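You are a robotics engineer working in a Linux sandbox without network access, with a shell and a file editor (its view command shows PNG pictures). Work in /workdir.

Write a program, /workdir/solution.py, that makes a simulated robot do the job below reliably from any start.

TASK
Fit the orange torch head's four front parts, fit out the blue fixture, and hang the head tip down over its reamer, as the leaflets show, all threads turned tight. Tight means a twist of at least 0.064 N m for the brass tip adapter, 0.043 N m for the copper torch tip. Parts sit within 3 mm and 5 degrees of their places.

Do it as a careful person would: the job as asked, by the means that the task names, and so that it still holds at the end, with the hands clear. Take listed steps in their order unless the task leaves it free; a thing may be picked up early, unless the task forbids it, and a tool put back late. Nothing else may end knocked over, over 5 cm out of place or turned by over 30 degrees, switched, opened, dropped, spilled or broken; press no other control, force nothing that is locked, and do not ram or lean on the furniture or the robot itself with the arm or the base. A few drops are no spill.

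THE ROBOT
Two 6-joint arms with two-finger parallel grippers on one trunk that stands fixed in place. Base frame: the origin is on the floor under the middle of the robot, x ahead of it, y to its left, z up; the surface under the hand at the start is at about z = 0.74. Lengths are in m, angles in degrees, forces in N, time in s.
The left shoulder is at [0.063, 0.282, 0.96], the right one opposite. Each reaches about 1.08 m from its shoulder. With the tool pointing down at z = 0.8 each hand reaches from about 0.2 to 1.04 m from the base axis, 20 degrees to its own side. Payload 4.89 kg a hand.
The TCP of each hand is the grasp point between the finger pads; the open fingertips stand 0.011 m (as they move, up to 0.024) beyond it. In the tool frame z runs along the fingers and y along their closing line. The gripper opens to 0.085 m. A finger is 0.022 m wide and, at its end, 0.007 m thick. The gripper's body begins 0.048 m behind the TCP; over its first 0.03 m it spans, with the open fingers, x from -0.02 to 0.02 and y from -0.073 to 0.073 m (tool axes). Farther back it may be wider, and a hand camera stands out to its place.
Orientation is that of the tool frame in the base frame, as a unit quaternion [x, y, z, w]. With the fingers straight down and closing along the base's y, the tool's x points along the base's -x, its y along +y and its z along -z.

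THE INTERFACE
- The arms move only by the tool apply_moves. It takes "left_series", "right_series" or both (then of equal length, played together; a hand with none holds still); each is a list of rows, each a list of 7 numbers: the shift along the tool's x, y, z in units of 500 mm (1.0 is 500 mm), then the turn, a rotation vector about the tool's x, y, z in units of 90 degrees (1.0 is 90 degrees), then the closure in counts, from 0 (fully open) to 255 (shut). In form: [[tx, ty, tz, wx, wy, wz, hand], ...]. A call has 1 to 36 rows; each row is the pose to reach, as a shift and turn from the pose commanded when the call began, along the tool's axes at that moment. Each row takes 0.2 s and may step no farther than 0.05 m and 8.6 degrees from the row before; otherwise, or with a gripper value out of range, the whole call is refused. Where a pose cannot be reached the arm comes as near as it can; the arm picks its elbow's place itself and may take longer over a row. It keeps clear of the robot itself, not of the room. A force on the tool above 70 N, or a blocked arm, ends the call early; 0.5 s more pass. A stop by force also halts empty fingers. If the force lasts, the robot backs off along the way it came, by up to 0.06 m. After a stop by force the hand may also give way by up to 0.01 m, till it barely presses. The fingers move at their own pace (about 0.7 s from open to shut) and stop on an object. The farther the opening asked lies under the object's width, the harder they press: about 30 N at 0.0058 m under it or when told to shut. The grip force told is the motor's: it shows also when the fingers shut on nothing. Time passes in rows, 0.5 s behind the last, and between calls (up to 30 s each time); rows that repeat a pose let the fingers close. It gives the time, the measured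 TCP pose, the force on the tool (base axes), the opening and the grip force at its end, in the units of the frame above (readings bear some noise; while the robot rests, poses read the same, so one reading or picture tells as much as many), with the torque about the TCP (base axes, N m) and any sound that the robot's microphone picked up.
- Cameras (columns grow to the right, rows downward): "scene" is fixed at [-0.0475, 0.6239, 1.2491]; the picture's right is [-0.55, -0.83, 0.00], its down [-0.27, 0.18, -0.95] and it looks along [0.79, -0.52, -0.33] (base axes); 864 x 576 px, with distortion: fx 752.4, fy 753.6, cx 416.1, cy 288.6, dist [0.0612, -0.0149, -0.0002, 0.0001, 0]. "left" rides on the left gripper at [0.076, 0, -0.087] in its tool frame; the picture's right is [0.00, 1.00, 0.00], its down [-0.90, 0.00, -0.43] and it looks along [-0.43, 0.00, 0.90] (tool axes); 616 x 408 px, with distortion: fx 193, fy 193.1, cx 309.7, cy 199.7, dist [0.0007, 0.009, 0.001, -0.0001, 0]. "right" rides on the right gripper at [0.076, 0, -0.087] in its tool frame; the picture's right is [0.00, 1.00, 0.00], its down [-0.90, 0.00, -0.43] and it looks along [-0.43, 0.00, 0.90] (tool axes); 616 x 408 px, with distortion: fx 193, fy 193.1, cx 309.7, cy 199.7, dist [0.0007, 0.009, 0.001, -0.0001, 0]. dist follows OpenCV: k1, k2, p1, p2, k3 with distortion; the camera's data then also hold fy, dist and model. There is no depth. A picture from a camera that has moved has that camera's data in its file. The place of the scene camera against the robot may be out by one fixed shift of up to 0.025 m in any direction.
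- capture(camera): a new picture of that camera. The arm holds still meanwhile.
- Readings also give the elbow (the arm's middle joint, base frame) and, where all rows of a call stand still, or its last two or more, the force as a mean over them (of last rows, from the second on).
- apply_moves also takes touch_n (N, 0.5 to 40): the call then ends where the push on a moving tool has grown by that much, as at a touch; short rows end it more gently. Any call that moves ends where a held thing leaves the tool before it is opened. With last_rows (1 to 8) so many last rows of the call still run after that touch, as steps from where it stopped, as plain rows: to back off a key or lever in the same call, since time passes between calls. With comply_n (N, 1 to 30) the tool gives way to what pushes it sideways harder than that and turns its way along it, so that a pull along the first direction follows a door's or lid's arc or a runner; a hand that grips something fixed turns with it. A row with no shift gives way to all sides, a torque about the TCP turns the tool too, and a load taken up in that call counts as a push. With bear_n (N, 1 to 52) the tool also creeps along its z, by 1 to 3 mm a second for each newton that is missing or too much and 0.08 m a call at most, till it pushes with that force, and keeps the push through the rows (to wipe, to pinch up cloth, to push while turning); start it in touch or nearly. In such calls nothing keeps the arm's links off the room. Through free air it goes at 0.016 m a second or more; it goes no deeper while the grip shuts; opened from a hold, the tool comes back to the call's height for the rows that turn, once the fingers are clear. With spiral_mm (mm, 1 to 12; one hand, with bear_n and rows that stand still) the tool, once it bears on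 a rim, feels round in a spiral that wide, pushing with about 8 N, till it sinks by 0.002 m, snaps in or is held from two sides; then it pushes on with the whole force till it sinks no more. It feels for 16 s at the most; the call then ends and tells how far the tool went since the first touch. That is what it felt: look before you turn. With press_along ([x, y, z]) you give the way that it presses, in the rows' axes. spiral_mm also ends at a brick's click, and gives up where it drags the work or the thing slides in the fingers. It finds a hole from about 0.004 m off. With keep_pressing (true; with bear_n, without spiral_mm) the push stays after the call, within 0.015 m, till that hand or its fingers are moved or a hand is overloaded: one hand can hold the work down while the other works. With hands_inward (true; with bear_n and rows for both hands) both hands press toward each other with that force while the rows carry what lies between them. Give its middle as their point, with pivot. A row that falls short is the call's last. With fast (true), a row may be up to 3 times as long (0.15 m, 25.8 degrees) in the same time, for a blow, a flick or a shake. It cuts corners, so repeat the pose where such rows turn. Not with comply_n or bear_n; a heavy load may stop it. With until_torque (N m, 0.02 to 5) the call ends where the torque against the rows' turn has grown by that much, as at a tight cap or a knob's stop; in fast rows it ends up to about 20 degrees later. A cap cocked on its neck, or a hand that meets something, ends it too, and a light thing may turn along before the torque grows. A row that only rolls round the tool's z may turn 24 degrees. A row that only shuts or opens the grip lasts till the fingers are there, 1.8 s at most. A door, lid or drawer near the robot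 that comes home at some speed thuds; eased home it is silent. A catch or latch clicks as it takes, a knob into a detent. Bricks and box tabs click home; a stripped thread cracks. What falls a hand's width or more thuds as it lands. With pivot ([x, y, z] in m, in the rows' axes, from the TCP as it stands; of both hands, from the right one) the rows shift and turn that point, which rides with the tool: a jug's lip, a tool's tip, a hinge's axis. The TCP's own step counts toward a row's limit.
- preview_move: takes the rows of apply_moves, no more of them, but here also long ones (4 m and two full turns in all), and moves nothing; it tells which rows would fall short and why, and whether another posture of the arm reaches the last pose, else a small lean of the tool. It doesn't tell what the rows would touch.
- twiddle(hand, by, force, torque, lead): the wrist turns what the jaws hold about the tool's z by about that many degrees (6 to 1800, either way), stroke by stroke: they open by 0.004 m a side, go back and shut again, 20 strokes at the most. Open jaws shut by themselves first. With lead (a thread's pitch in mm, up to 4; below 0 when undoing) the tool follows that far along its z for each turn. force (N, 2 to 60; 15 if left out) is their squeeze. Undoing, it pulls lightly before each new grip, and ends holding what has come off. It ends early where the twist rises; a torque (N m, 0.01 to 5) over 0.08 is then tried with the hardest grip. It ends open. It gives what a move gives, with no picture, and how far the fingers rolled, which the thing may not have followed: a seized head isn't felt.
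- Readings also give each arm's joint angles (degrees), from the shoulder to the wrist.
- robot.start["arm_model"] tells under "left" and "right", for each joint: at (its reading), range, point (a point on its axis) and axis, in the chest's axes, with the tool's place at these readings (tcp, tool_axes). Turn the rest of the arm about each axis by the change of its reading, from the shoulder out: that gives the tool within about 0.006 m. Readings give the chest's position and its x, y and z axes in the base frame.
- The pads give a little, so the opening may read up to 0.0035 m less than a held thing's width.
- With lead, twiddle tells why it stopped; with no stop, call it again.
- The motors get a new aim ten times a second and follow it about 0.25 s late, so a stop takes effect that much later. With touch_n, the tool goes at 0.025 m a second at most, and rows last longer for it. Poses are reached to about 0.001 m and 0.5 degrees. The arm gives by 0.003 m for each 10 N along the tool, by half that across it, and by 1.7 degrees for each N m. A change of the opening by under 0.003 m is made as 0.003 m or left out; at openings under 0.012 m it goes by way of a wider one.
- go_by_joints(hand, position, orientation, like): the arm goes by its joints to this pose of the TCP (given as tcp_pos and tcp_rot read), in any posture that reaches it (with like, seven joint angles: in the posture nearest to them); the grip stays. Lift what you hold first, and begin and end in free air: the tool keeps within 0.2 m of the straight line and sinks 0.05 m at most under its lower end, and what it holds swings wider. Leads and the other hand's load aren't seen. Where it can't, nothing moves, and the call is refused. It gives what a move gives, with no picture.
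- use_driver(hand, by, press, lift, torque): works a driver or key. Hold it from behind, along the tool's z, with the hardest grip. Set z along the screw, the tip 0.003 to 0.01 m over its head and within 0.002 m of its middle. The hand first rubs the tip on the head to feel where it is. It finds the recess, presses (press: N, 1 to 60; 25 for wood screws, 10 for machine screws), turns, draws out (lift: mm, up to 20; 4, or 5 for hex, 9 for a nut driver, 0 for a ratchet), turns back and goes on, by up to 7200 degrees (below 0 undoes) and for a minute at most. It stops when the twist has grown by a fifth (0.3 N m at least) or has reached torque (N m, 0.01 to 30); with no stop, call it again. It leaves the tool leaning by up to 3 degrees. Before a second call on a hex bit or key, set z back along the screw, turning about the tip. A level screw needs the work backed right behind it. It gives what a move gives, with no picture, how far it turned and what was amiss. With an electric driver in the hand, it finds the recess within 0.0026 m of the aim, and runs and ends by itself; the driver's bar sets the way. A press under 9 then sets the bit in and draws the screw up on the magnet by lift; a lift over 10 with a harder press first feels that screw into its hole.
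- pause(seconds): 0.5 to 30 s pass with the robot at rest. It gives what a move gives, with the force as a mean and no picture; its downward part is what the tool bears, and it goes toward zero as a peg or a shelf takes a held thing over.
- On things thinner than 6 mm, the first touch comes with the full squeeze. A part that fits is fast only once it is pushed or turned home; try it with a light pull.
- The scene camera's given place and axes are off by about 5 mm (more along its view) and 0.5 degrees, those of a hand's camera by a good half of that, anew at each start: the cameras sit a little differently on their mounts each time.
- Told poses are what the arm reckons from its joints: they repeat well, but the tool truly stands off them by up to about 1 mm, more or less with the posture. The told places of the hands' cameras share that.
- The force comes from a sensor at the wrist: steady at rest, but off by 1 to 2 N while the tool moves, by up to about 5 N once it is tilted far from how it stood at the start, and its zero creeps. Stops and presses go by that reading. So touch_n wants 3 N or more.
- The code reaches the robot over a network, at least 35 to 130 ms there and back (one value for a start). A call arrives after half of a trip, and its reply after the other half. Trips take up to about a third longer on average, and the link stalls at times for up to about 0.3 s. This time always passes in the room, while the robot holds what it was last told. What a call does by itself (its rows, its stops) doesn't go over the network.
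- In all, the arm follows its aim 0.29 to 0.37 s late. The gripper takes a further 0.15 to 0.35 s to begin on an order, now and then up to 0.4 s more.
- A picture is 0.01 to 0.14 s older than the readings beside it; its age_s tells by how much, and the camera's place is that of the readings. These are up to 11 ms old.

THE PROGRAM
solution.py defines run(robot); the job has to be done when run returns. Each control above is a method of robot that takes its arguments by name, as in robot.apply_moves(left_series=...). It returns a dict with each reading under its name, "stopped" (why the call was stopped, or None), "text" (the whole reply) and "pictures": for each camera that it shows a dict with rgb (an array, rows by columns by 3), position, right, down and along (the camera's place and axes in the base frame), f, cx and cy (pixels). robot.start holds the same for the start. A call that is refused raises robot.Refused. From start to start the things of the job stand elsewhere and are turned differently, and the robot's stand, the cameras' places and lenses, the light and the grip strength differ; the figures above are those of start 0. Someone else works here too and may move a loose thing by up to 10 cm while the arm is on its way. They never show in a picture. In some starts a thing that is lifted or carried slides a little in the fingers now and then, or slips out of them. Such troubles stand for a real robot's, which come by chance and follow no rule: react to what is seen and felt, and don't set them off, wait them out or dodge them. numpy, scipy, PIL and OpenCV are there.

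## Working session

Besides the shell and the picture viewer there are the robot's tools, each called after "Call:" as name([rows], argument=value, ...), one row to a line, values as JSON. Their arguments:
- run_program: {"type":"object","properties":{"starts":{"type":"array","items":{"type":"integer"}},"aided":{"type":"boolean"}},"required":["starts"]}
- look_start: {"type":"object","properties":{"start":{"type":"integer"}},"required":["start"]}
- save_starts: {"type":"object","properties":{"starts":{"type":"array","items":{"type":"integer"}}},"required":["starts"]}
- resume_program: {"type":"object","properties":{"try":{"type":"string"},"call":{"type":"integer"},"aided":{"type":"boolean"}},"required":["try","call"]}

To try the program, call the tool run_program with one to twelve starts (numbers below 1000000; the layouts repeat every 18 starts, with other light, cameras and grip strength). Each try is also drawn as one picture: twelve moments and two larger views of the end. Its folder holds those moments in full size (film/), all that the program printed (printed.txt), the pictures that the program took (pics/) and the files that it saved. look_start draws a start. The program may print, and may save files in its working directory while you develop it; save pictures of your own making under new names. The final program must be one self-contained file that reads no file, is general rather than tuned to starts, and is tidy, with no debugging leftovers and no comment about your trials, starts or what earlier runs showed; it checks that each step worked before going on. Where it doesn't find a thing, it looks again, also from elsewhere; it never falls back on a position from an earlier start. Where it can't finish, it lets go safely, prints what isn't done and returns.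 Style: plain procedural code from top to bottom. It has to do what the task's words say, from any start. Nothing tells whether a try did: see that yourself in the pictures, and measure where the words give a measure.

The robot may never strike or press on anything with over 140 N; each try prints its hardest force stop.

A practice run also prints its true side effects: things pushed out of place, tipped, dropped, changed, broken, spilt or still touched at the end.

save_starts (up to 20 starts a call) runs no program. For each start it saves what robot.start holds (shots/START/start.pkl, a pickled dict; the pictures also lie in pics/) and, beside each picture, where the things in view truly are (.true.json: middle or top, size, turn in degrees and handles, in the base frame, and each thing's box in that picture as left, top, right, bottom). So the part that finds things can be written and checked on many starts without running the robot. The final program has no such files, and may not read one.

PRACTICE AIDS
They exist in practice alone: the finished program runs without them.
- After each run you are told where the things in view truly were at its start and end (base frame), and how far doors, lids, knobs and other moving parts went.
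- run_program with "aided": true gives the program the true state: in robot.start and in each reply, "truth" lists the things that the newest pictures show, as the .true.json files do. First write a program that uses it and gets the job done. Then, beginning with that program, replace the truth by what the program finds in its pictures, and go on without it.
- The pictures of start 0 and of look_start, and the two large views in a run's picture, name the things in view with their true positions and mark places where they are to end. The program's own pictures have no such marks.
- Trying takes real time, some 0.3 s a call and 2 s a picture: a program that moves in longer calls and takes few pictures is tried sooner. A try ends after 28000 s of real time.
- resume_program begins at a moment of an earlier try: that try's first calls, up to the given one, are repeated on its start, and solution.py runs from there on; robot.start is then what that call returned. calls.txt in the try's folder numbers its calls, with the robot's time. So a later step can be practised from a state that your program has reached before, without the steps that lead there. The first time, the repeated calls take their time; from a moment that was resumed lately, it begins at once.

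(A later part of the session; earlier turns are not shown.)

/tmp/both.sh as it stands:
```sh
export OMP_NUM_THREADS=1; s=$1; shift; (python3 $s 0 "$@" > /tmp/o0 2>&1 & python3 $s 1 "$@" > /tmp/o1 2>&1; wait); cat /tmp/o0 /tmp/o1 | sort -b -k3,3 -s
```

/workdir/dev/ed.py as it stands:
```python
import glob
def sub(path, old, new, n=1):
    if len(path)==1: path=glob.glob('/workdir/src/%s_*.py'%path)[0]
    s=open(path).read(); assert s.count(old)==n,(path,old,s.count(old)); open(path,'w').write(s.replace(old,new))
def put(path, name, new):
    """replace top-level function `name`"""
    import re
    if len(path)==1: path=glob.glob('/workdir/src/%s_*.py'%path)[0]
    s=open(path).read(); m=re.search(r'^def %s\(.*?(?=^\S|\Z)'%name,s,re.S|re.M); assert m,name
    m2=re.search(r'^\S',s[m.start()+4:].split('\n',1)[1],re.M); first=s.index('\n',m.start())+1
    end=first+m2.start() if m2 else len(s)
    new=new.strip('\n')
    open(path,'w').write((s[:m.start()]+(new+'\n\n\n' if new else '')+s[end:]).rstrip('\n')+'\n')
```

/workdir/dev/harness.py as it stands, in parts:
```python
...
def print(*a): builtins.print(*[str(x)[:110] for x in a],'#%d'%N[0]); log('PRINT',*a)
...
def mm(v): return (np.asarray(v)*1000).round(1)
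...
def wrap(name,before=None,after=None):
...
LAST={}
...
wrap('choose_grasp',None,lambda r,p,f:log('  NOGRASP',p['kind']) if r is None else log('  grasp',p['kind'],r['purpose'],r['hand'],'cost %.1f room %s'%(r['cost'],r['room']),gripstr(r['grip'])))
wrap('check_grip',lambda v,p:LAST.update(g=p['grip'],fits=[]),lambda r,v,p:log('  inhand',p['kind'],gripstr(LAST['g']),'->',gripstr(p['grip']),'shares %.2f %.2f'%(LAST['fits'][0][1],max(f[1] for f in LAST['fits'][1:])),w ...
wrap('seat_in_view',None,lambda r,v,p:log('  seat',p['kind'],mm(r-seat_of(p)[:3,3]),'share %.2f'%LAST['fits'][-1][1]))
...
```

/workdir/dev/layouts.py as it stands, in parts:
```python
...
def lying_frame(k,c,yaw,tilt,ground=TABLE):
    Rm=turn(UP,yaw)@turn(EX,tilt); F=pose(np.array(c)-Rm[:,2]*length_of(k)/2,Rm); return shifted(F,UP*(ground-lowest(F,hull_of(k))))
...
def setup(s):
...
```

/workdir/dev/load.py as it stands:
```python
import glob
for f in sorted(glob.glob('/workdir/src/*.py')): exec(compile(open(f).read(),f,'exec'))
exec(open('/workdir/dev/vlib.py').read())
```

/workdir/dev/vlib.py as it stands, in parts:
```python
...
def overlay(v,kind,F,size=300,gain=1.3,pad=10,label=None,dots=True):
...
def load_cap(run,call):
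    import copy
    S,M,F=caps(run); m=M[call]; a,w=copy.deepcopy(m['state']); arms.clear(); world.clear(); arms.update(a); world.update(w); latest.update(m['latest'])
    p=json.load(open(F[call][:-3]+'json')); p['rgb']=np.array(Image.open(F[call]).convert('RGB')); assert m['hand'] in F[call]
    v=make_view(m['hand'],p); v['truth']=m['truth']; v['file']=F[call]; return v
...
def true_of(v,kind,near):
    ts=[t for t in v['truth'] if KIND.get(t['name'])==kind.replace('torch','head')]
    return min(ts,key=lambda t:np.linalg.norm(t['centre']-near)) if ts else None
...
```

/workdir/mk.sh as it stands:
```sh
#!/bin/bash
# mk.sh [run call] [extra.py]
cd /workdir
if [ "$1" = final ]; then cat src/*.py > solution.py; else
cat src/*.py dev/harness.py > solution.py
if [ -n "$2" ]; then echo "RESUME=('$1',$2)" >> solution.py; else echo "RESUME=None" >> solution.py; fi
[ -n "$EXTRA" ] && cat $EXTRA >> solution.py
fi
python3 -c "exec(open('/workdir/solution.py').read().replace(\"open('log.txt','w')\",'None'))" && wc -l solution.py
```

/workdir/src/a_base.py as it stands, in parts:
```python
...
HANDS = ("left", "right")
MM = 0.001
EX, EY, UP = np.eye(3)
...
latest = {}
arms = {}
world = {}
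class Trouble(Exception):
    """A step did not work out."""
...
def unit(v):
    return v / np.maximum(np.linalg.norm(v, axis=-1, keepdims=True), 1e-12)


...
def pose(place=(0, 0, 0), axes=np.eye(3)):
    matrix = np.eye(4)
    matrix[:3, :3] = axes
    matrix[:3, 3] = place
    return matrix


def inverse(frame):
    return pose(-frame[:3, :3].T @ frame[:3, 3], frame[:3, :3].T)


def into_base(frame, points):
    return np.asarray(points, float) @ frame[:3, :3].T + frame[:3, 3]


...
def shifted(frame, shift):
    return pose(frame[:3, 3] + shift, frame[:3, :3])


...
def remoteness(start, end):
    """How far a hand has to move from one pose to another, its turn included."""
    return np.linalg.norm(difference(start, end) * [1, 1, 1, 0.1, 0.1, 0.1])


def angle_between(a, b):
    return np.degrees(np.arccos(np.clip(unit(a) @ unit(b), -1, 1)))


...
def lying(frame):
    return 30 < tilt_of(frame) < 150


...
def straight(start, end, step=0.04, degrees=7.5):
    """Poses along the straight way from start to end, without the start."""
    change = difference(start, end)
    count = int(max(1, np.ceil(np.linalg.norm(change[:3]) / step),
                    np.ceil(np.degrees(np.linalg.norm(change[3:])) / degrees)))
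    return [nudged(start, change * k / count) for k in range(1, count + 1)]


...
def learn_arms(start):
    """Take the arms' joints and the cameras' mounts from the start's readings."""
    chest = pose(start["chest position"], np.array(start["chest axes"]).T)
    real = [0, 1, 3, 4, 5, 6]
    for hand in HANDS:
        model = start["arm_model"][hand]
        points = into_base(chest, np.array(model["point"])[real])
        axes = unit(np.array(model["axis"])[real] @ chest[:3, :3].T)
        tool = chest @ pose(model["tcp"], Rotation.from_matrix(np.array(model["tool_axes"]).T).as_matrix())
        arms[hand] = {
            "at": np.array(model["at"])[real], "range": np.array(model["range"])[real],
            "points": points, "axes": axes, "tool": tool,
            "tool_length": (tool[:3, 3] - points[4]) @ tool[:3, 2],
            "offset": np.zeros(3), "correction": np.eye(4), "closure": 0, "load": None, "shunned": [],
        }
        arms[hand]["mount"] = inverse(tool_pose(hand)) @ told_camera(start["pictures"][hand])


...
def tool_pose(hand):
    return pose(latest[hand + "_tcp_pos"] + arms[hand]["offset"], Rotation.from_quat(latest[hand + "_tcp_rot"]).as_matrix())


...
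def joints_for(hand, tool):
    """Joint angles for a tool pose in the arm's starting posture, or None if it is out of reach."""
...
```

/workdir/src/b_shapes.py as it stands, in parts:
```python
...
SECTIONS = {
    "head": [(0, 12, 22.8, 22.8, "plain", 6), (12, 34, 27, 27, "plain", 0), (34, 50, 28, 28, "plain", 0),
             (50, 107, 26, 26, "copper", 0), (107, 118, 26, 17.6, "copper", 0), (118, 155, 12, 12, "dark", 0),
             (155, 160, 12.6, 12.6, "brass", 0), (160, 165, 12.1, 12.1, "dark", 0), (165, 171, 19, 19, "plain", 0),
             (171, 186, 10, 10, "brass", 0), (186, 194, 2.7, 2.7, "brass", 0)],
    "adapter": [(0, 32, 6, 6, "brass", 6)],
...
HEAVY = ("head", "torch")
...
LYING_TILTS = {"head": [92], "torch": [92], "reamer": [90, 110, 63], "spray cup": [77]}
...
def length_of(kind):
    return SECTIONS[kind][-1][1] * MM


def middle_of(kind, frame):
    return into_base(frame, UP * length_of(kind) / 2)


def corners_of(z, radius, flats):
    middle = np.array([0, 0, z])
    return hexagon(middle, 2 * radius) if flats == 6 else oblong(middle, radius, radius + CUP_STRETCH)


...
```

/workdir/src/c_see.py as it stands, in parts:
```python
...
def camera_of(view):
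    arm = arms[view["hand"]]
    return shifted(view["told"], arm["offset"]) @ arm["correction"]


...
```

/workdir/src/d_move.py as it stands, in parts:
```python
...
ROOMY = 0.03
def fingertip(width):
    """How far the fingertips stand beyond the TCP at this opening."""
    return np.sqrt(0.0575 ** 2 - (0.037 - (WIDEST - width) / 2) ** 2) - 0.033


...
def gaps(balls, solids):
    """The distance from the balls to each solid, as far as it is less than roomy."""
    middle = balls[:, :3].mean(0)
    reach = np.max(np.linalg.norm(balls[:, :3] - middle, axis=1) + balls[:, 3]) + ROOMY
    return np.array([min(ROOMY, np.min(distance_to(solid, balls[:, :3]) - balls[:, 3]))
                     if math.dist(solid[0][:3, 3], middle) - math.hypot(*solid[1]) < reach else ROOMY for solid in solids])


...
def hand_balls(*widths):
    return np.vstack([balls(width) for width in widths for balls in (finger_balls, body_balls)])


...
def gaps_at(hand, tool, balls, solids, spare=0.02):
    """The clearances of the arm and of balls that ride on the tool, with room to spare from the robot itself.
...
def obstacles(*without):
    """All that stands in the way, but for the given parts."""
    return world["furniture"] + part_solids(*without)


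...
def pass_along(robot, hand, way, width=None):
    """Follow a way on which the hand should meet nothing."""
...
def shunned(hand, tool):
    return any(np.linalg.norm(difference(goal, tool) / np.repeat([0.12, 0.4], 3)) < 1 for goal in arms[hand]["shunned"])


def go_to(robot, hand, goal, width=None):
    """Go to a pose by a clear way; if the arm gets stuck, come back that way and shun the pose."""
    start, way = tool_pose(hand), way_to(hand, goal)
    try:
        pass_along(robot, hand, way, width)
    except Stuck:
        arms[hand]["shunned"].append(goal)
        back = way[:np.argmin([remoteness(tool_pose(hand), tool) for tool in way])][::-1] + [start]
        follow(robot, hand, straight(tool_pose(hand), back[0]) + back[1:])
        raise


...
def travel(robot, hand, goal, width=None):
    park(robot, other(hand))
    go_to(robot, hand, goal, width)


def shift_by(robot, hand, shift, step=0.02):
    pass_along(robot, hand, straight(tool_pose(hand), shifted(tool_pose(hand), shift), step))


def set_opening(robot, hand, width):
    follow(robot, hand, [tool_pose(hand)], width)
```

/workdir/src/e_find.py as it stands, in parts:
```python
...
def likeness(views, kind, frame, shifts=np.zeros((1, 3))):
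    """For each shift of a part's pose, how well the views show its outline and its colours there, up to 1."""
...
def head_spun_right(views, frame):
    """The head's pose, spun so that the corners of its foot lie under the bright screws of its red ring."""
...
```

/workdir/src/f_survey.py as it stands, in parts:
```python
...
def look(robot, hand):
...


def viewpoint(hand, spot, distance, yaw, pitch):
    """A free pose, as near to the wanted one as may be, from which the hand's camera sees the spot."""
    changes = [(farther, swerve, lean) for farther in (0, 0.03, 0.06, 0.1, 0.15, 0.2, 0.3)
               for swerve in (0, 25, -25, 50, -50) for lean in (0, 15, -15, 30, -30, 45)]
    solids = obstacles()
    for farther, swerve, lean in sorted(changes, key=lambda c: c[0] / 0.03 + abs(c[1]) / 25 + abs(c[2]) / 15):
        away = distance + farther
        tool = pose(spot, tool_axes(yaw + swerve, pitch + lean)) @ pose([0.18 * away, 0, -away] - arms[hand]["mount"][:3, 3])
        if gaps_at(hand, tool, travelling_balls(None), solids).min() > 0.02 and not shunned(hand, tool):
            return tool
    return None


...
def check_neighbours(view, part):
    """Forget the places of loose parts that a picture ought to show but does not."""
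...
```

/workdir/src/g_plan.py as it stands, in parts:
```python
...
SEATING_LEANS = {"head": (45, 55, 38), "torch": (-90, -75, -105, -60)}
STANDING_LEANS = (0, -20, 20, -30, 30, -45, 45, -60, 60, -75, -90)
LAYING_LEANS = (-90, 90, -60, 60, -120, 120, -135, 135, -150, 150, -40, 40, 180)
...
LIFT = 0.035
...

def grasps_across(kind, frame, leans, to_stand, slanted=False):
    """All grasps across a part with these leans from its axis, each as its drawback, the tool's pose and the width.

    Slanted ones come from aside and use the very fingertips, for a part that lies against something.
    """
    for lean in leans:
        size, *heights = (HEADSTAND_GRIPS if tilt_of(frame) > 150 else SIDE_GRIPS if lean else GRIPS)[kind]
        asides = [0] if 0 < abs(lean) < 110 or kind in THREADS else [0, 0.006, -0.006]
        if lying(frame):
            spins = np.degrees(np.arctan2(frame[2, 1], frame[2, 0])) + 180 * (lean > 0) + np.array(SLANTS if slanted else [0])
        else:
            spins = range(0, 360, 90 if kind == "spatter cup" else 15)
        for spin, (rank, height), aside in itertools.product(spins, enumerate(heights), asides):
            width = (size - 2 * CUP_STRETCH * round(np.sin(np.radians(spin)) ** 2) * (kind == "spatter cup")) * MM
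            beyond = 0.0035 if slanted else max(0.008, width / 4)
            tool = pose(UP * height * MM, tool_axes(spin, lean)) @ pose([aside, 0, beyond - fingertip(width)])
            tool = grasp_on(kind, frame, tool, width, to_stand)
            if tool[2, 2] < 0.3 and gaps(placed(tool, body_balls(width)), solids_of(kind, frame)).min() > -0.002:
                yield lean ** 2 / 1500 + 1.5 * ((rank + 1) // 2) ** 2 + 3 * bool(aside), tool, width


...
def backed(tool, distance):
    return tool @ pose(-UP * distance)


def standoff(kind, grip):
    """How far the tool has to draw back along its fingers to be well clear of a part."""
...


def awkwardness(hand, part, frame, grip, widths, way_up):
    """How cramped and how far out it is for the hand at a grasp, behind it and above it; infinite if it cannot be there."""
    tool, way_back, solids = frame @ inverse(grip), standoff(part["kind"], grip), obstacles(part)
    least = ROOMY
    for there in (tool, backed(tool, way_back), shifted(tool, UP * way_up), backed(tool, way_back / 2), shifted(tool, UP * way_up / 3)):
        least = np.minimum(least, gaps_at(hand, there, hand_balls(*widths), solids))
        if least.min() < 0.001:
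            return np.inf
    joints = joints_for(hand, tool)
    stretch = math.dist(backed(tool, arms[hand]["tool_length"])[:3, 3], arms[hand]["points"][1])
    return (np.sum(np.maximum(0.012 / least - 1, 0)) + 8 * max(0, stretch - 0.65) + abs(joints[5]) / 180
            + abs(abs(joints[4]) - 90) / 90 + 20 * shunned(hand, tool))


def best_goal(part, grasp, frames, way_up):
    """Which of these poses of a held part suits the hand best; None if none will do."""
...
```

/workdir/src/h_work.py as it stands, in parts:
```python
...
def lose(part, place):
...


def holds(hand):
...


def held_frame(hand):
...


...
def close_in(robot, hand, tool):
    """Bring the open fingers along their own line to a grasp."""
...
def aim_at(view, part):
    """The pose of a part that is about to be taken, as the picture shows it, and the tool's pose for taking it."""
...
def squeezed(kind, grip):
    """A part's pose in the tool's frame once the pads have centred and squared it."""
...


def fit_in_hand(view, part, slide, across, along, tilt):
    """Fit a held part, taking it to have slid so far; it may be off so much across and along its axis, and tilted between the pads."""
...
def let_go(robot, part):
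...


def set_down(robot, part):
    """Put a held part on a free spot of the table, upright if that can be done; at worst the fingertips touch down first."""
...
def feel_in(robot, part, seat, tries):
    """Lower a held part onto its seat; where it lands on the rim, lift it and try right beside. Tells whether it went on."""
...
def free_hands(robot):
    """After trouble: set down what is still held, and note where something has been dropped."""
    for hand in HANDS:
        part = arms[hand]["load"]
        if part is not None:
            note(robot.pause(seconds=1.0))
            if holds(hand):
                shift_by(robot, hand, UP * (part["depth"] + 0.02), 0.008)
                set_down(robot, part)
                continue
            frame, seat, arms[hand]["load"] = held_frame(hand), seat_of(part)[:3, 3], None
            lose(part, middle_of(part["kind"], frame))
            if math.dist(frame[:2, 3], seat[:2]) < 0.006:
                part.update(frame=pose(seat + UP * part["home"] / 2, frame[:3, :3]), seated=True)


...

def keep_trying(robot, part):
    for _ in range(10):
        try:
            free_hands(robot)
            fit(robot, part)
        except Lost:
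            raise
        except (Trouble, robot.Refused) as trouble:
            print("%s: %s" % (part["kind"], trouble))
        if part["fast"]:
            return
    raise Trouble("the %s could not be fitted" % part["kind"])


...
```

View /workdir/v/a.png

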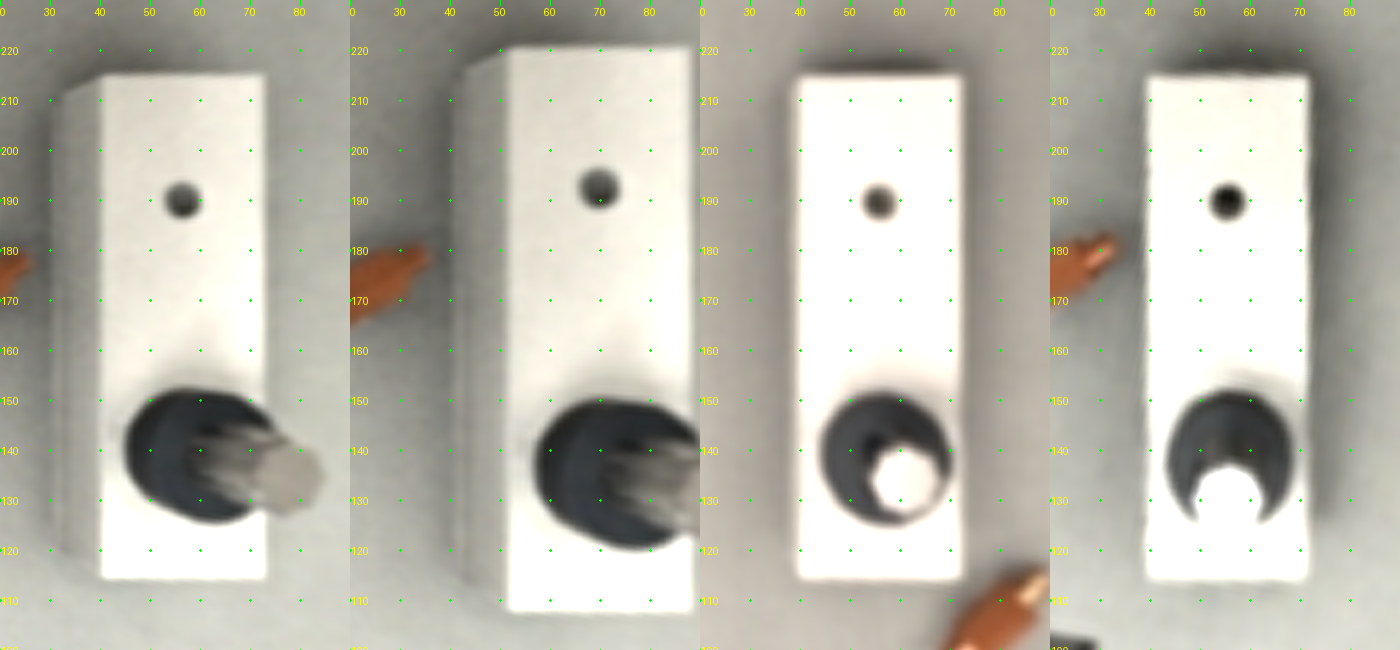

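```bash
cd /workdir && sed -n '/#391 /,/#600 /p' runs/021_start22/log.txt | grep -v "capture\|^   #" | cut -c1-200 | awk '/peck/{sub(/  peck spray cup /,""); printf "%s",$0; next} {print}' | cut -c1-900; echo; sed -n '/#192 /,/#213 /p;/#29[0-9] /,/#324 /p;/#666 /,/#712 /p' runs/021_start21/log.txt | grep -E "grasp|inhand|left the|n1 .*g[1-9]" | cut -c1-170
```

```text
MARK spray cup 391 real 1068
  sight spray cup 3 0.86 [ 471.5 -242.6  753.2] tilt 0.0 az -83; 0.14 [ 477.1 -272.7  753. ] tilt 0.0 az 107
  sight spray cup 3 0.69 [ 471.3 -242.5  753.3] tilt 0.0 az 107
  inspected spray cup True [ 471.3 -242.5  753.3] tilt 0.0 az 107 ERR [-0.7 -0.5  0.3] true tilt 0
  grasp spray cup seat right cost 0.6 room 0.02 [ 0.   0.  34.8] lean 0.0 side 0.0
  pregrasp spray cup like 0.61 moved [-0.2  0.1 -0. ] [ 471.1 -242.4  753.3] tilt 0.0 az 111 ERR [-0.9 -0.4  0.3] true tilt 0
  inhand spray cup [-0.7  0.4 34.9] lean -0.3 side -0.0 -> [-0.8  0.4 34.3] lean -0.3 side -0.0 shares 0.44 0.49 [601.1 -63.2 866. ] tilt 0.4 az -139 ERR [-0.9  1.8  0. ] true tilt 6
  fixture right 1 share 0.94 [573.9 134.7 740. ] yaw 0.18 
  seat spray cup [ 0.   0.2 -0. ] share 0.46
[-0.2  0.2 12.8][ 0.3 -0.8 13.1][ 1.  -0.1 13. ][-1.3 -0.6 12.9][ 0.2  0.8 12.7][-1.3  1.1 12.5]  inhand spray cup [-0.8  0.4 34.3] lean -0.3 side -0.0 -> [-0.8  0.5 34.2] lean -0.3 side -0.0 shares 0.31 0.45 [598.3 -61.5 864.9] tilt 0.1 az 3 ERR [-1.7  2.5 -0.1] true tilt 11
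  fixture right 1 share 0.95 [574.  134.6 740. ] yaw 0.17 
  seat spray cup [0.  0.1 0. ] share 0.45
[-0.4  0.2 12.9][ 0.8  0.1 13.3][ 0.6 -0.1 13.2][-0.3 -0.9 13.2][ 0.2  1.1 12.9][ 1.1 -0.8 13.2][-1.3 -0.2 13. ][-1.1  1.4 12.8][ 0.5 -1.3 13.4][ 0.9  0.8 13. ]  inhand spray cup [-0.8  0.5 34.2] lean -0.3 side -0.0 -> [-0.8  0.7 34.4] lean -0.3 side -0.0 shares 0.31 0.44 [600.1 -61.1 864.5] tilt 0.1 az -2 ERR [-1.9  2.9 -0.5] true tilt 11
  fixture right 1 share 0.95 [573.7 134.7 740. ] yaw 0.20 
  seat spray cup [-0.2  0.2 -0. ] share 0.44
[-0.2  0.3 12.9][ 0.7 -0.3 13.1][ 0.1 -1.  13.3][-0.8 -0.3 12.9][ 1.1  0.6 12.9][ 0.4  1.3 12.9][-1.6  1.4 12.6][-1.5 -0.2 12.8][ 2.2 -0.4 13. ][-0.3  1.5 12.6][ 1.3 -1.1 13.2][-1.5 -1.1 12.9][-0.9 -1.7 13.1][ 1.  -2.5 13.1][ 1.5  1.7 13.1][ 0.6 -2.3 13.1][-1.8  0.5 12.7][ 2.2  0.8 13. ][ 0.1  1.9 12.9][-2.5 -0.4 12.6][-1.1  2.5 12.5][ 2.2 -1.9 13. ][ 0.6  2.5 12.7][-0.5 -3.1 13. ]PRINT spray cup: it would not go onto its seat
  inhand spray cup [-0.8  0.7 34.4] lean -0.3 side -0.0 -> [-0.8  1.  34.2] lean -0.3 side -0.0 shares 0.37 0.43 [399.9  31.7 783.7] tilt 0.2 az -22 ERR [-2.1  2.7 -0.3] true tilt 12
MARK spray cup 572 real 1307
  grasp spray cup seat left cost 0.1 room 0.02 [ 0.  -0.  34.8] lean 0.0 side 0.0
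  pregrasp spray cup like 0.64 moved [ 4. -5.  0.] [404.1  24.9 753.1] tilt 0.0 az -50 ERR [ 0.1 -0.1  0.1] true tilt 0
  inhand spray cup [-0.7  0.  35.5] lean -0.2 side 0.0 -> [-0.7  0.4 35.7] lean -0.3 side -0.0 shares 0.74 0.75 [600.3 -60.8 865.3] tilt 0.3 az -42 ERR [ 0.3  0.2 -0.7] true tilt 0
  fixture left 1 share 0.91 [576.2 134.8 740. ] yaw -0.33 
  seat spray cup [ 0.5  0.1 -0. ] share 0.72
[0.2 0.9 1.1]  seated spray cup share 0.71 [0.9 0.6 1.2] [600.4 -61.8 824.2] tilt 0.1 az -164 ERR [0.4 0.2 0.2] true tilt 0
  seated spray cup share 0.66 [0.9 0.7 0.1] [600.4 -61.8 823.1] tilt 0.3 az -151 ERR [0.4 0.2 0.1] true tilt 0
MARK flask 595 real 1356
  grasp flask seat left cost 0.2 room 0.02 [ 0.   0.  68.4] lean -0.0 side -0.0
  pregrasp flask like 0.67 moved [ 1.1  0.2 -0. ] [442.8 -70.4 786.6] tilt 0.0 az 135 ERR [-0.2 -0.4  0.6] true tilt 0

  grasp tip stand left cost 8.8 room 0.02 [ 9.6  0.  32.4] lean 60.0 side 0.0
  pregrasp tip like 0.18 moved [ 0.6 -0.4 -0. ] [552.8  34.3 744.6] tilt 90.0 az -99 ERR [ 0.8 -0.7 -0.4] true tilt 90
   #209 t572  l n1 [0.551, 0.0246, 0.7689] F[-1.8, -2.7, 3.2] w9.9 g27 
   #212 t579  l n24 [0.5164, 0.0751, 0.7943] F[0.5, 2.7, -3.3] w0.0 g22 heard: thud | stopped in row 24 (left hand): the held thing left the tool
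PRINT tip: stopped in row 24 (left hand): the held thing left the tool; the commanded pose is now the measured one
  grasp reamer seat left cost 1.0 room 0.02 [ 0.  0. 49.] lean 0.0 side 0.0
  pregrasp reamer like 0.50 moved [ 0.5 -0.5 -0. ] [771.2 203.8 758.9] tilt 0.0 az 119 ERR [ 0.2 -1.2 -0.1] true tilt 0
   #299 t852  l n1 [0.7712, 0.2038, 0.7886] F[-1.4, 0.5, -0.2] w13.9 g26 
   #302 t858  l n20 [0.7705, 0.2041, 1.0613] F[-0.9, 0.1, -0.6] w0.0 g22 heard: thud | stopped in row 7 (left hand): the held thing left the tool
PRINT reamer: stopped in row 7 (left hand): the held thing left the tool; the commanded pose is now the measured one
  grasp reamer stand left cost 12.7 room 0.012 [15.3  0.  27.7] lean 60.0 side 0.0
  pregrasp reamer like 0.24 moved [ 0.7 -0.4 -0. ] [665.1 218.3 752.4] tilt 110.0 az 17 ERR [ 1.1 -0.7 -0.6] true tilt 111
   #321 t911  l n1 [0.6783, 0.2227, 0.7649] F[-0.5, 1.5, -0.4] w24.8 g28 
   #323 t913  l n6 [0.678, 0.2227, 0.7989] F[-0.5, 2.1, -0.7] w0.0 g22 stopped in row 6 (left hand): the held thing left the tool
PRINT reamer: stopped in row 6 (left hand): the held thing left the tool; the commanded pose is now the measured one
   #666 t1697  r n1 [0.7015, -0.3814, 0.8656] F[0.2, 0.3, -1.6] w0.0 g22 
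  grasp reserve stand right cost 7.6 room 0.02 [-34.8   0.   25.3] lean -75.0 side 0.0
  pregrasp reserve like 0.42 moved [ 0.2 -0.5 -0. ] [ 687.4 -336.2  753.3] tilt 90.0 az 107 ERR [ 0.4 -1.2 -0.7] true tilt 90
   #684 t1745  r n1 [0.6851, -0.3308, 0.7685] F[0.5, -0.1, -0.8] w26.7 g27 
   #687 t1748  r n22 [0.6632, -0.3206, 0.882] F[-0.4, -0.6, -1.9] w0.0 g22 stopped in row 5 (right hand): the held thing left the tool
PRINT reserve: stopped in row 5 (right hand): the held thing left the tool; the commanded pose is now the measured one
  grasp reserve stand right cost 8.6 room 0.02 [-34.8   0.   25.3] lean -75.0 side 0.0
  pregrasp reserve like 0.39 moved [ 0.5  0.4 -0. ] [ 702.4 -459.3  753.3] tilt 90.0 az -80 ERR [ 1.4 -1.3 -0.7] true tilt 90
   #708 t1794  r n1 [0.7022, -0.4634, 0.7688] F[0.4, 0.3, -1.4] w26.0 g26 
   #711 t1802  r n33 [0.5839, -0.265, 0.8947] F[1.2, -1.6, -2.7] w0.0 g21 heard: thud | stopped in row 23 (right hand): the held thing left the tool
PRINT reserve: stopped in row 23 (right hand): the held thing left the tool; the commanded pose is now the measured one
```

```bash
cd /workdir && cat > /tmp/e3.py <<'EOF'
exec(open('/workdir/dev/ed.py').read())
sub('b','''def corners_of(z, radius, flats):''','''def radii_of(kind, heights):
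    """A part's radius at these heights on its axis, all in mm."""
    knots = np.array([knot for z0, z1, r0, r1, *_ in SECTIONS[kind] for knot in ((z0, r0), (z1, r1))])
    return np.interp(heights, *knots.T, 0, 0)


def corners_of(z, radius, flats):''')
sub('a','"shunned": []','"mishaps": []')
put('d','shunned','''
def mishaps_near(hand, tool):
    """How often things have gone wrong for the hand in about this pose."""
    return sum(remoteness(there, tool) < reach for there, reach in arms[hand]["mishaps"])
''')
sub('d','arms[hand]["shunned"].append(goal)','arms[hand]["mishaps"].append((goal, 0.06))')
sub('d','come back that way and shun the pose.','come back that way.')
sub('f','not shunned(hand, tool)','not mishaps_near(hand, tool)')
put('g','awkwardness','''
def awkwardness(hand, part, frame, grip, widths, way_up):
    """How cramped and how far out it is for the hand at a grasp, behind it and above it; infinite if it cannot be there."""
    tool, way_back, solids = frame @ inverse(grip), standoff(part["kind"], grip), obstacles(part)
    least, mishaps = ROOMY, 0
    for there in (tool, backed(tool, way_back), shifted(tool, UP * way_up), backed(tool, way_back / 2), shifted(tool, UP * way_up / 3)):
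        least = np.minimum(least, gaps_at(hand, there, hand_balls(*widths), solids))
        mishaps = max(mishaps, mishaps_near(hand, there))
        if least.min() < 0.001 or mishaps > 1:
            return np.inf
    joints = joints_for(hand, tool)
    stretch = math.dist(backed(tool, arms[hand]["tool_length"])[:3, 3], arms[hand]["points"][1])
    return (np.sum(np.maximum(0.012 / least - 1, 0)) + 8 * max(0, stretch - 0.65) + abs(joints[5]) / 180
            + abs(abs(joints[4]) - 90) / 90 + 20 * mishaps)
''')
sub('g','''def grasps_across(kind, frame, leans, to_stand, slanted=False):''','''def girths(kind, grip, width):
    """A part's widths at each millimetre of its axis that lies between the pads."""
    heights = np.arange(0.5, length_of(kind) / MM)
    x, _, z = into_base(grip, heights[:, None] * UP * MM).T
    return 2 * MM * radii_of(kind, heights[(abs(x) < 0.011) & (abs(z + 0.019 - fingertip(width)) < 0.018)])


def grasps_across(kind, frame, leans, to_stand, slanted=False):''')
sub('g','''            if tool[2, 2] < 0.3 and gaps(''','''            firm = kind == "spatter cup" or np.sum(girths(kind, inverse(tool) @ frame, width) > 0.88 * width) >= 4
            if firm and tool[2, 2] < 0.3 and gaps(''')
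EOF
python3 /tmp/e3.py; cat > /tmp/t1.py <<'EOF'
exec(open('/workdir/dev/layouts.py').read())
setup(0)
G=girths
for k in SECTIONS:
    for tilt in [0,180]+LYING_TILTS.get(k,[90]):
        F=lying_frame(k,[.5,0,.8],0,tilt)
        out=[]
        for nm,ls,ts,sl in (('seat',SEATING_LEANS.get(k,(0,)),True,False),('stand',STANDING_LEANS,True,False),('lay',LAYING_LEANS,False,False),('slant',LAYING_LEANS,False,True)):
            if sl and tilt in(0,180): continue
            girths=lambda *a:np.ones(9); a=list(grasps_across(k,F,ls,ts,sl)); girths=G; b=list(grasps_across(k,F,ls,ts,sl))
            out.append('%s %d->%d'%(nm,len(a),len(b)))
        print(k,tilt,*out)
F=lying_frame('tip',[.5,0,.8],0,90)
girths=lambda *a:np.ones(9)
for d,T,w in list(grasps_across('tip',F,STANDING_LEANS,True)):
    g=inverse(T)@F; print(round(np.degrees(np.arctan2(-g[0,2],-g[2,2]))),round(d,1),np.sum(G('tip',g,w)>.88*w),end=' | ')
EOF
python3 /tmp/t1.py
```

```text
head 0 seat 360->360 stand 696->696 lay 624->624
head 180 seat 0->0 stand 240->240 lay 1848->1848
head 92 seat 15->15 stand 29->29 lay 93->93 slant 538->538
adapter 0 seat 48->48 stand 1248->1248 lay 720->720
adapter 180 seat 0->0 stand 240->240 lay 1080->1080
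adapter 90 seat 2->2 stand 52->43 lay 65->55 slant 325->54
diffuser 0 seat 144->144 stand 1344->1344 lay 720->720
diffuser 180 seat 0->0 stand 240->240 lay 2760->2712
diffuser 90 seat 6->6 stand 56->50 lay 135->121 slant 675->276
tip 0 seat 48->48 stand 1248->1200 lay 720->720
tip 180 seat 0->0 stand 240->240 lay 1080->1080
tip 90 seat 2->2 stand 52->38 lay 65->41 slant 325->42
nozzle 0 seat 144->144 stand 1344->1344 lay 720->720
nozzle 180 seat 0->0 stand 240->240 lay 2760->2760
nozzle 90 seat 6->6 stand 56->56 lay 135->135 slant 675->405
reamer 0 seat 144->144 stand 1344->1248 lay 720->672
reamer 180 seat 0->0 stand 240->240 lay 2760->2592
reamer 90 seat 6->6 stand 56->50 lay 135->118 slant 675->237
reamer 110 seat 0->0 stand 50->41 lay 135->116 slant 675->317
reamer 63 seat 6->6 stand 56->52 lay 120->96 slant 600->247
rest 0 seat 144->144 stand 1248->1248 lay 720->720
rest 180 seat 0->0 stand 144->144 lay 1224->1224
rest 90 seat 6->6 stand 52->52 lay 88->88 slant 475->471
spray cup 0 seat 144->144 stand 1104->1104 lay 576->576
spray cup 180 seat 0->0 stand 96->96 lay 1104->1104
spray cup 77 seat 6->6 stand 46->46 lay 108->100 slant 540->202
flask 0 seat 144->144 stand 1296->1296 lay 720->720
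flask 180 seat 0->0 stand 240->240 lay 2640->2640
flask 90 seat 6->6 stand 54->54 lay 130->130 slant 661->661
spatter cup 0 seat 24->24 stand 224->224 lay 120->120
spatter cup 180 seat 0->0 stand 24->24 lay 276->276
spatter cup 90 seat 6->6 stand 56->56 lay 133->133 slant 635->635
reserve 0 seat 144->144 stand 1344->1344 lay 720->720
reserve 180 seat 0->0 stand 240->240 lay 2760->2760
reserve 90 seat 6->6 stand 56->56 lay 135->135 slant 675->425
torch 0 seat 480->480 stand 624->624 lay 600->600
torch 180 seat 360->360 stand 240->240 lay 1848->1848
torch 92 seat 20->20 stand 26->26 lay 92->92 slant 532->532
0 0.0 11 | 0 1.5 5 | -20 0.3 9 | -20 1.8 5 | -20 1.8 9 | -20 6.3 0 | -20 6.3 9 | 20 0.3 9 | 20 1.8 5 | 20 1.8 9 | 20 6.3 0 | 20 6.3 9 | -30 0.6 7 | -30 2.1 4 | -30 2.1 7 | -30 6.6 0 | -30 6.6 7 | 30 0.6 7 | 30 2.1 4 | 30 2.1 7 | 30 6.6 0 | 30 6.6 7 | -45 1.4 6 | -45 2.9 1 | -45 2.9 6 | -45 7.3 0 | -45 7.3 6 | 45 1.4 6 | 45 2.9 1 | 45 2.9 6 | 45 7.3 0 | 45 7.3 6 | -60 2.4 4 | -60 3.9 0 | -60 3.9 4 | -60 8.4 0 | -60 8.4 4 | 60 2.4 4 | 60 3.9 0 | 60 3.9 4 | 60 8.4 0 | 60 8.4 4 | -75 3.8 6 | -75 5.2 1 | -75 5.2 6 | -75 9.8 0 | -75 9.8 6 | -90 5.4 15 | -90 6.9 12 | -90 6.9 15 | -90 11.4 7 | -90 11.4 15 | 
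```

```bash
cd /workdir && cat > /tmp/e4.py <<'EOF'
exec(open('/workdir/dev/ed.py').read())
put('h','check_grip','''
def check_grip(view, part, anywhere=False):
    """See how a part sits in the fingers: as before, slid along its axis, or shifted and tilted.

    After a slip the fingers may have caught it anywhere that it is as wide as their opening.
    """
    kind, hand = part["kind"], part["hand"]
    if not holds(hand):
        raise Trouble("it has left the fingers")
    before, width, rated = held_frame(hand), round(latest[hand + "_width"], 3), []
    end_on = abs(before[:3, 2] @ unit(middle_of(kind, before) - camera_of(view)[:3, 3])) > 0.94
    count, along = (0, 0.0008) if end_on else (1 + int(length_of(kind) / 0.035), 0.003)
    slides, guesses = [*0.007 * np.arange(-count, count + 1)], [(0.2, 0, 0.0003, 0.0008, 0.006)]
    if abs(width - part["width"]) > 0.006:
        part["width"], slides, guesses, anywhere = width, [], [], True
    if anywhere:
        slides += [slide for slide in np.sign(-before[2, 2]) * np.arange(0.007, length_of(kind), 0.007)
                   if abs(max(girths(kind, part["grip"] @ pose(UP * slide), width), default=1) - width) < 0.0035]
    for slide in slides or [0]:
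        guesses += [(0.15, slide, 0.0003, along, 0.015), (0, slide, 0.003, along, 0.12)]
    for bonus, *guess in guesses:
        frame, share = fit_in_hand(view, part, *guess)
        change = 3 * math.dist(frame[:3, 3], before[:3, 3]) + 0.008 * angle_between(frame[:3, 2], before[:3, 2])
        rated.append((bonus + share + likeness([view], kind, frame)[0] - change, frame))
    _, frame = max(rated, key=lambda one: one[0])
    part["grip"] = inverse(tool_pose(hand)) @ (head_spun_right([view], frame) if kind in HEAVY else frame)
''')
put('h','pick_up','''
def take_hold(robot, part):
    kind, hand = part["kind"], part["hand"]
    before = backed(part["frame"] @ inverse(part["grip"]), standoff(kind, part["grip"]))
    travel(robot, hand, before, part["width"] + part["room"])
    view = look(robot, hand)
    check_neighbours(view, part)
    frame, tool = aim_at(view, part)
    lose(part, middle_of(kind, frame))
    close_in(robot, hand, tool)
    set_opening(robot, hand, 0)
    if abs(latest[hand + "_width"] - part["width"]) > 0.0045:
        set_opening(robot, hand, part["width"] + part["room"])
        pass_along(robot, hand, straight(tool_pose(hand), before, 0.02))
        raise Trouble("the fingers did not close on it")
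    arms[hand]["load"] = part
    part["grip"] = squeezed(kind, inverse(tool_pose(hand)) @ frame)


def pick_up(robot, part, grasp):
    part.update(grasp)
    kind, hand, frame = part["kind"], part["hand"], part["frame"]
    try:
        take_hold(robot, part)
    except Trouble:
        arms[hand]["mishaps"].append((frame @ inverse(grasp["grip"]), 0.02))
        raise
    part["grip"] = taken = inverse(tool_pose(hand)) @ fit_in_hand(look(robot, hand), part, 0, 0.001, 0.0003, 0.006)[0]
    shift_by(robot, hand, UP * LIFT, 0.007)
    if kind in HEAVY:
        check_grip(look(robot, hand), part)
        if math.dist(part["grip"][:3, 3], taken[:3, 3]) > 0.02 and not lying(frame):
            feel_in(robot, dict(world["steps"][0], hand=hand, grip=part["grip"]), frame, 24)
            let_go(robot, part)
            raise Trouble("it slid in the fingers")
''')
sub('h','''                shift_by(robot, hand, UP * (part["depth"] + 0.02), 0.008)
                set_down(robot, part)
''','''                shift_by(robot, hand, UP * (part["depth"] + 0.02), 0.008)
                check_grip(look(robot, hand), part, anywhere=True)
                set_down(robot, part)
''')
sub('h','''def keep_trying(robot, part):
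''','''def keep_trying(robot, part):
    for hand in HANDS:
        arms[hand]["mishaps"] = []
''')
sub('/workdir/dev/harness.py','''wrap('check_grip',lambda v,p:LAST.update(g=p['grip'],fits=[]),lambda r,v,p:''','''wrap('check_grip',lambda v,p,**k:LAST.update(g=p['grip'],fits=[]),lambda r,v,p,**k:''')
EOF
python3 /tmp/e4.py; ./mk.sh; cat > /tmp/t2.py <<'EOF'
exec(open('/workdir/dev/load.py').read())
v=load_cap('021_start22',102); p=arms['left']['load']; a=overlay(v,'head',held_frame('left'),400); t=time.time(); check_grip(v,p,True); print(time.time()-t,mm(p['grip'][:3,3]),p['width'],mm(middle_of('head',held_frame('left'))),true_of(v,'head',np.zeros(3)))
EOF
python3 /tmp/t2.py;  export OMP_NUM_THREADS=1; (python3 dev/layouts.py 2 4 5 7 > /tmp/o0 2>&1 & python3 dev/layouts.py 11 12 14 15 > /tmp/o1 2>&1; wait); cat /tmp/o0 /tmp/o1;  bash /tmp/both.sh dev/mc.py 'range(100,200)' > /dev/null; cat /tmp/o0 /tmp/o1 | wc -l; grep -E 'NOGRASP|LOOP|NOWAY|Error' /tmp/o0 /tmp/o1
```

```text
2060 solution.py
0.5007388591766357 [97.   0.8 80.6] 0.025 [401.8 115.5 843.1] {'name': 'orange torch head', 'centre': [0.398, 0.132, 0.839], 'size': [0.056, 0.056, 0.194], 'yaw': 148.0, 'tilt': 20, 'foot_top_z': [0.735, 0.944]}
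2 ([0.725 0.035]): | tip L layEND c11 L stand45 c8 L c1 | reamer L lay120 c17 R stand-45 c8 L c1 | flask R stand20 c2 R c1 | torch L-75 c9
4 ([0.575 0.135]): | head L45 c3 | adapte L stand45 c8 L c0 | torch L-75 c8
5 ([0.675 0.085]): | head L45 c5 | tip L stand-30 c10 L c0 | torch L-75 c9
7 ([0.625 0.135]): | reamer R stand-45 c11 L c0 | torch L-75 c8
11 ([0.725 0.185]): | head L55 c6 | diffus L stand20 c5 L c1 | nozzle L stand-75 c8 L c0 | rest R c5 27s | torch L-75 c9
12 ([0.775 0.135]): | adapte R stand-30 c6 L c1 | reamer L lay90 c11 L stand60 c9 L c1 | torch L-75 c9
14 ([0.775 0.135]): | adapte L stand45 c7 L c1 | tip L stand-30 c11 L c1 | reamer L lay90 c11 R stand-45 c8 L c1 | torch L-75 c9
15 ([0.625 0.035]): | tip L lay-90 c14 L stand-45 c8 L c0 | torch L-75 c9
100
/tmp/o0:110 L2 flask t90 top0 [ 329. -188.] az-135  NOGRASP 2s
```

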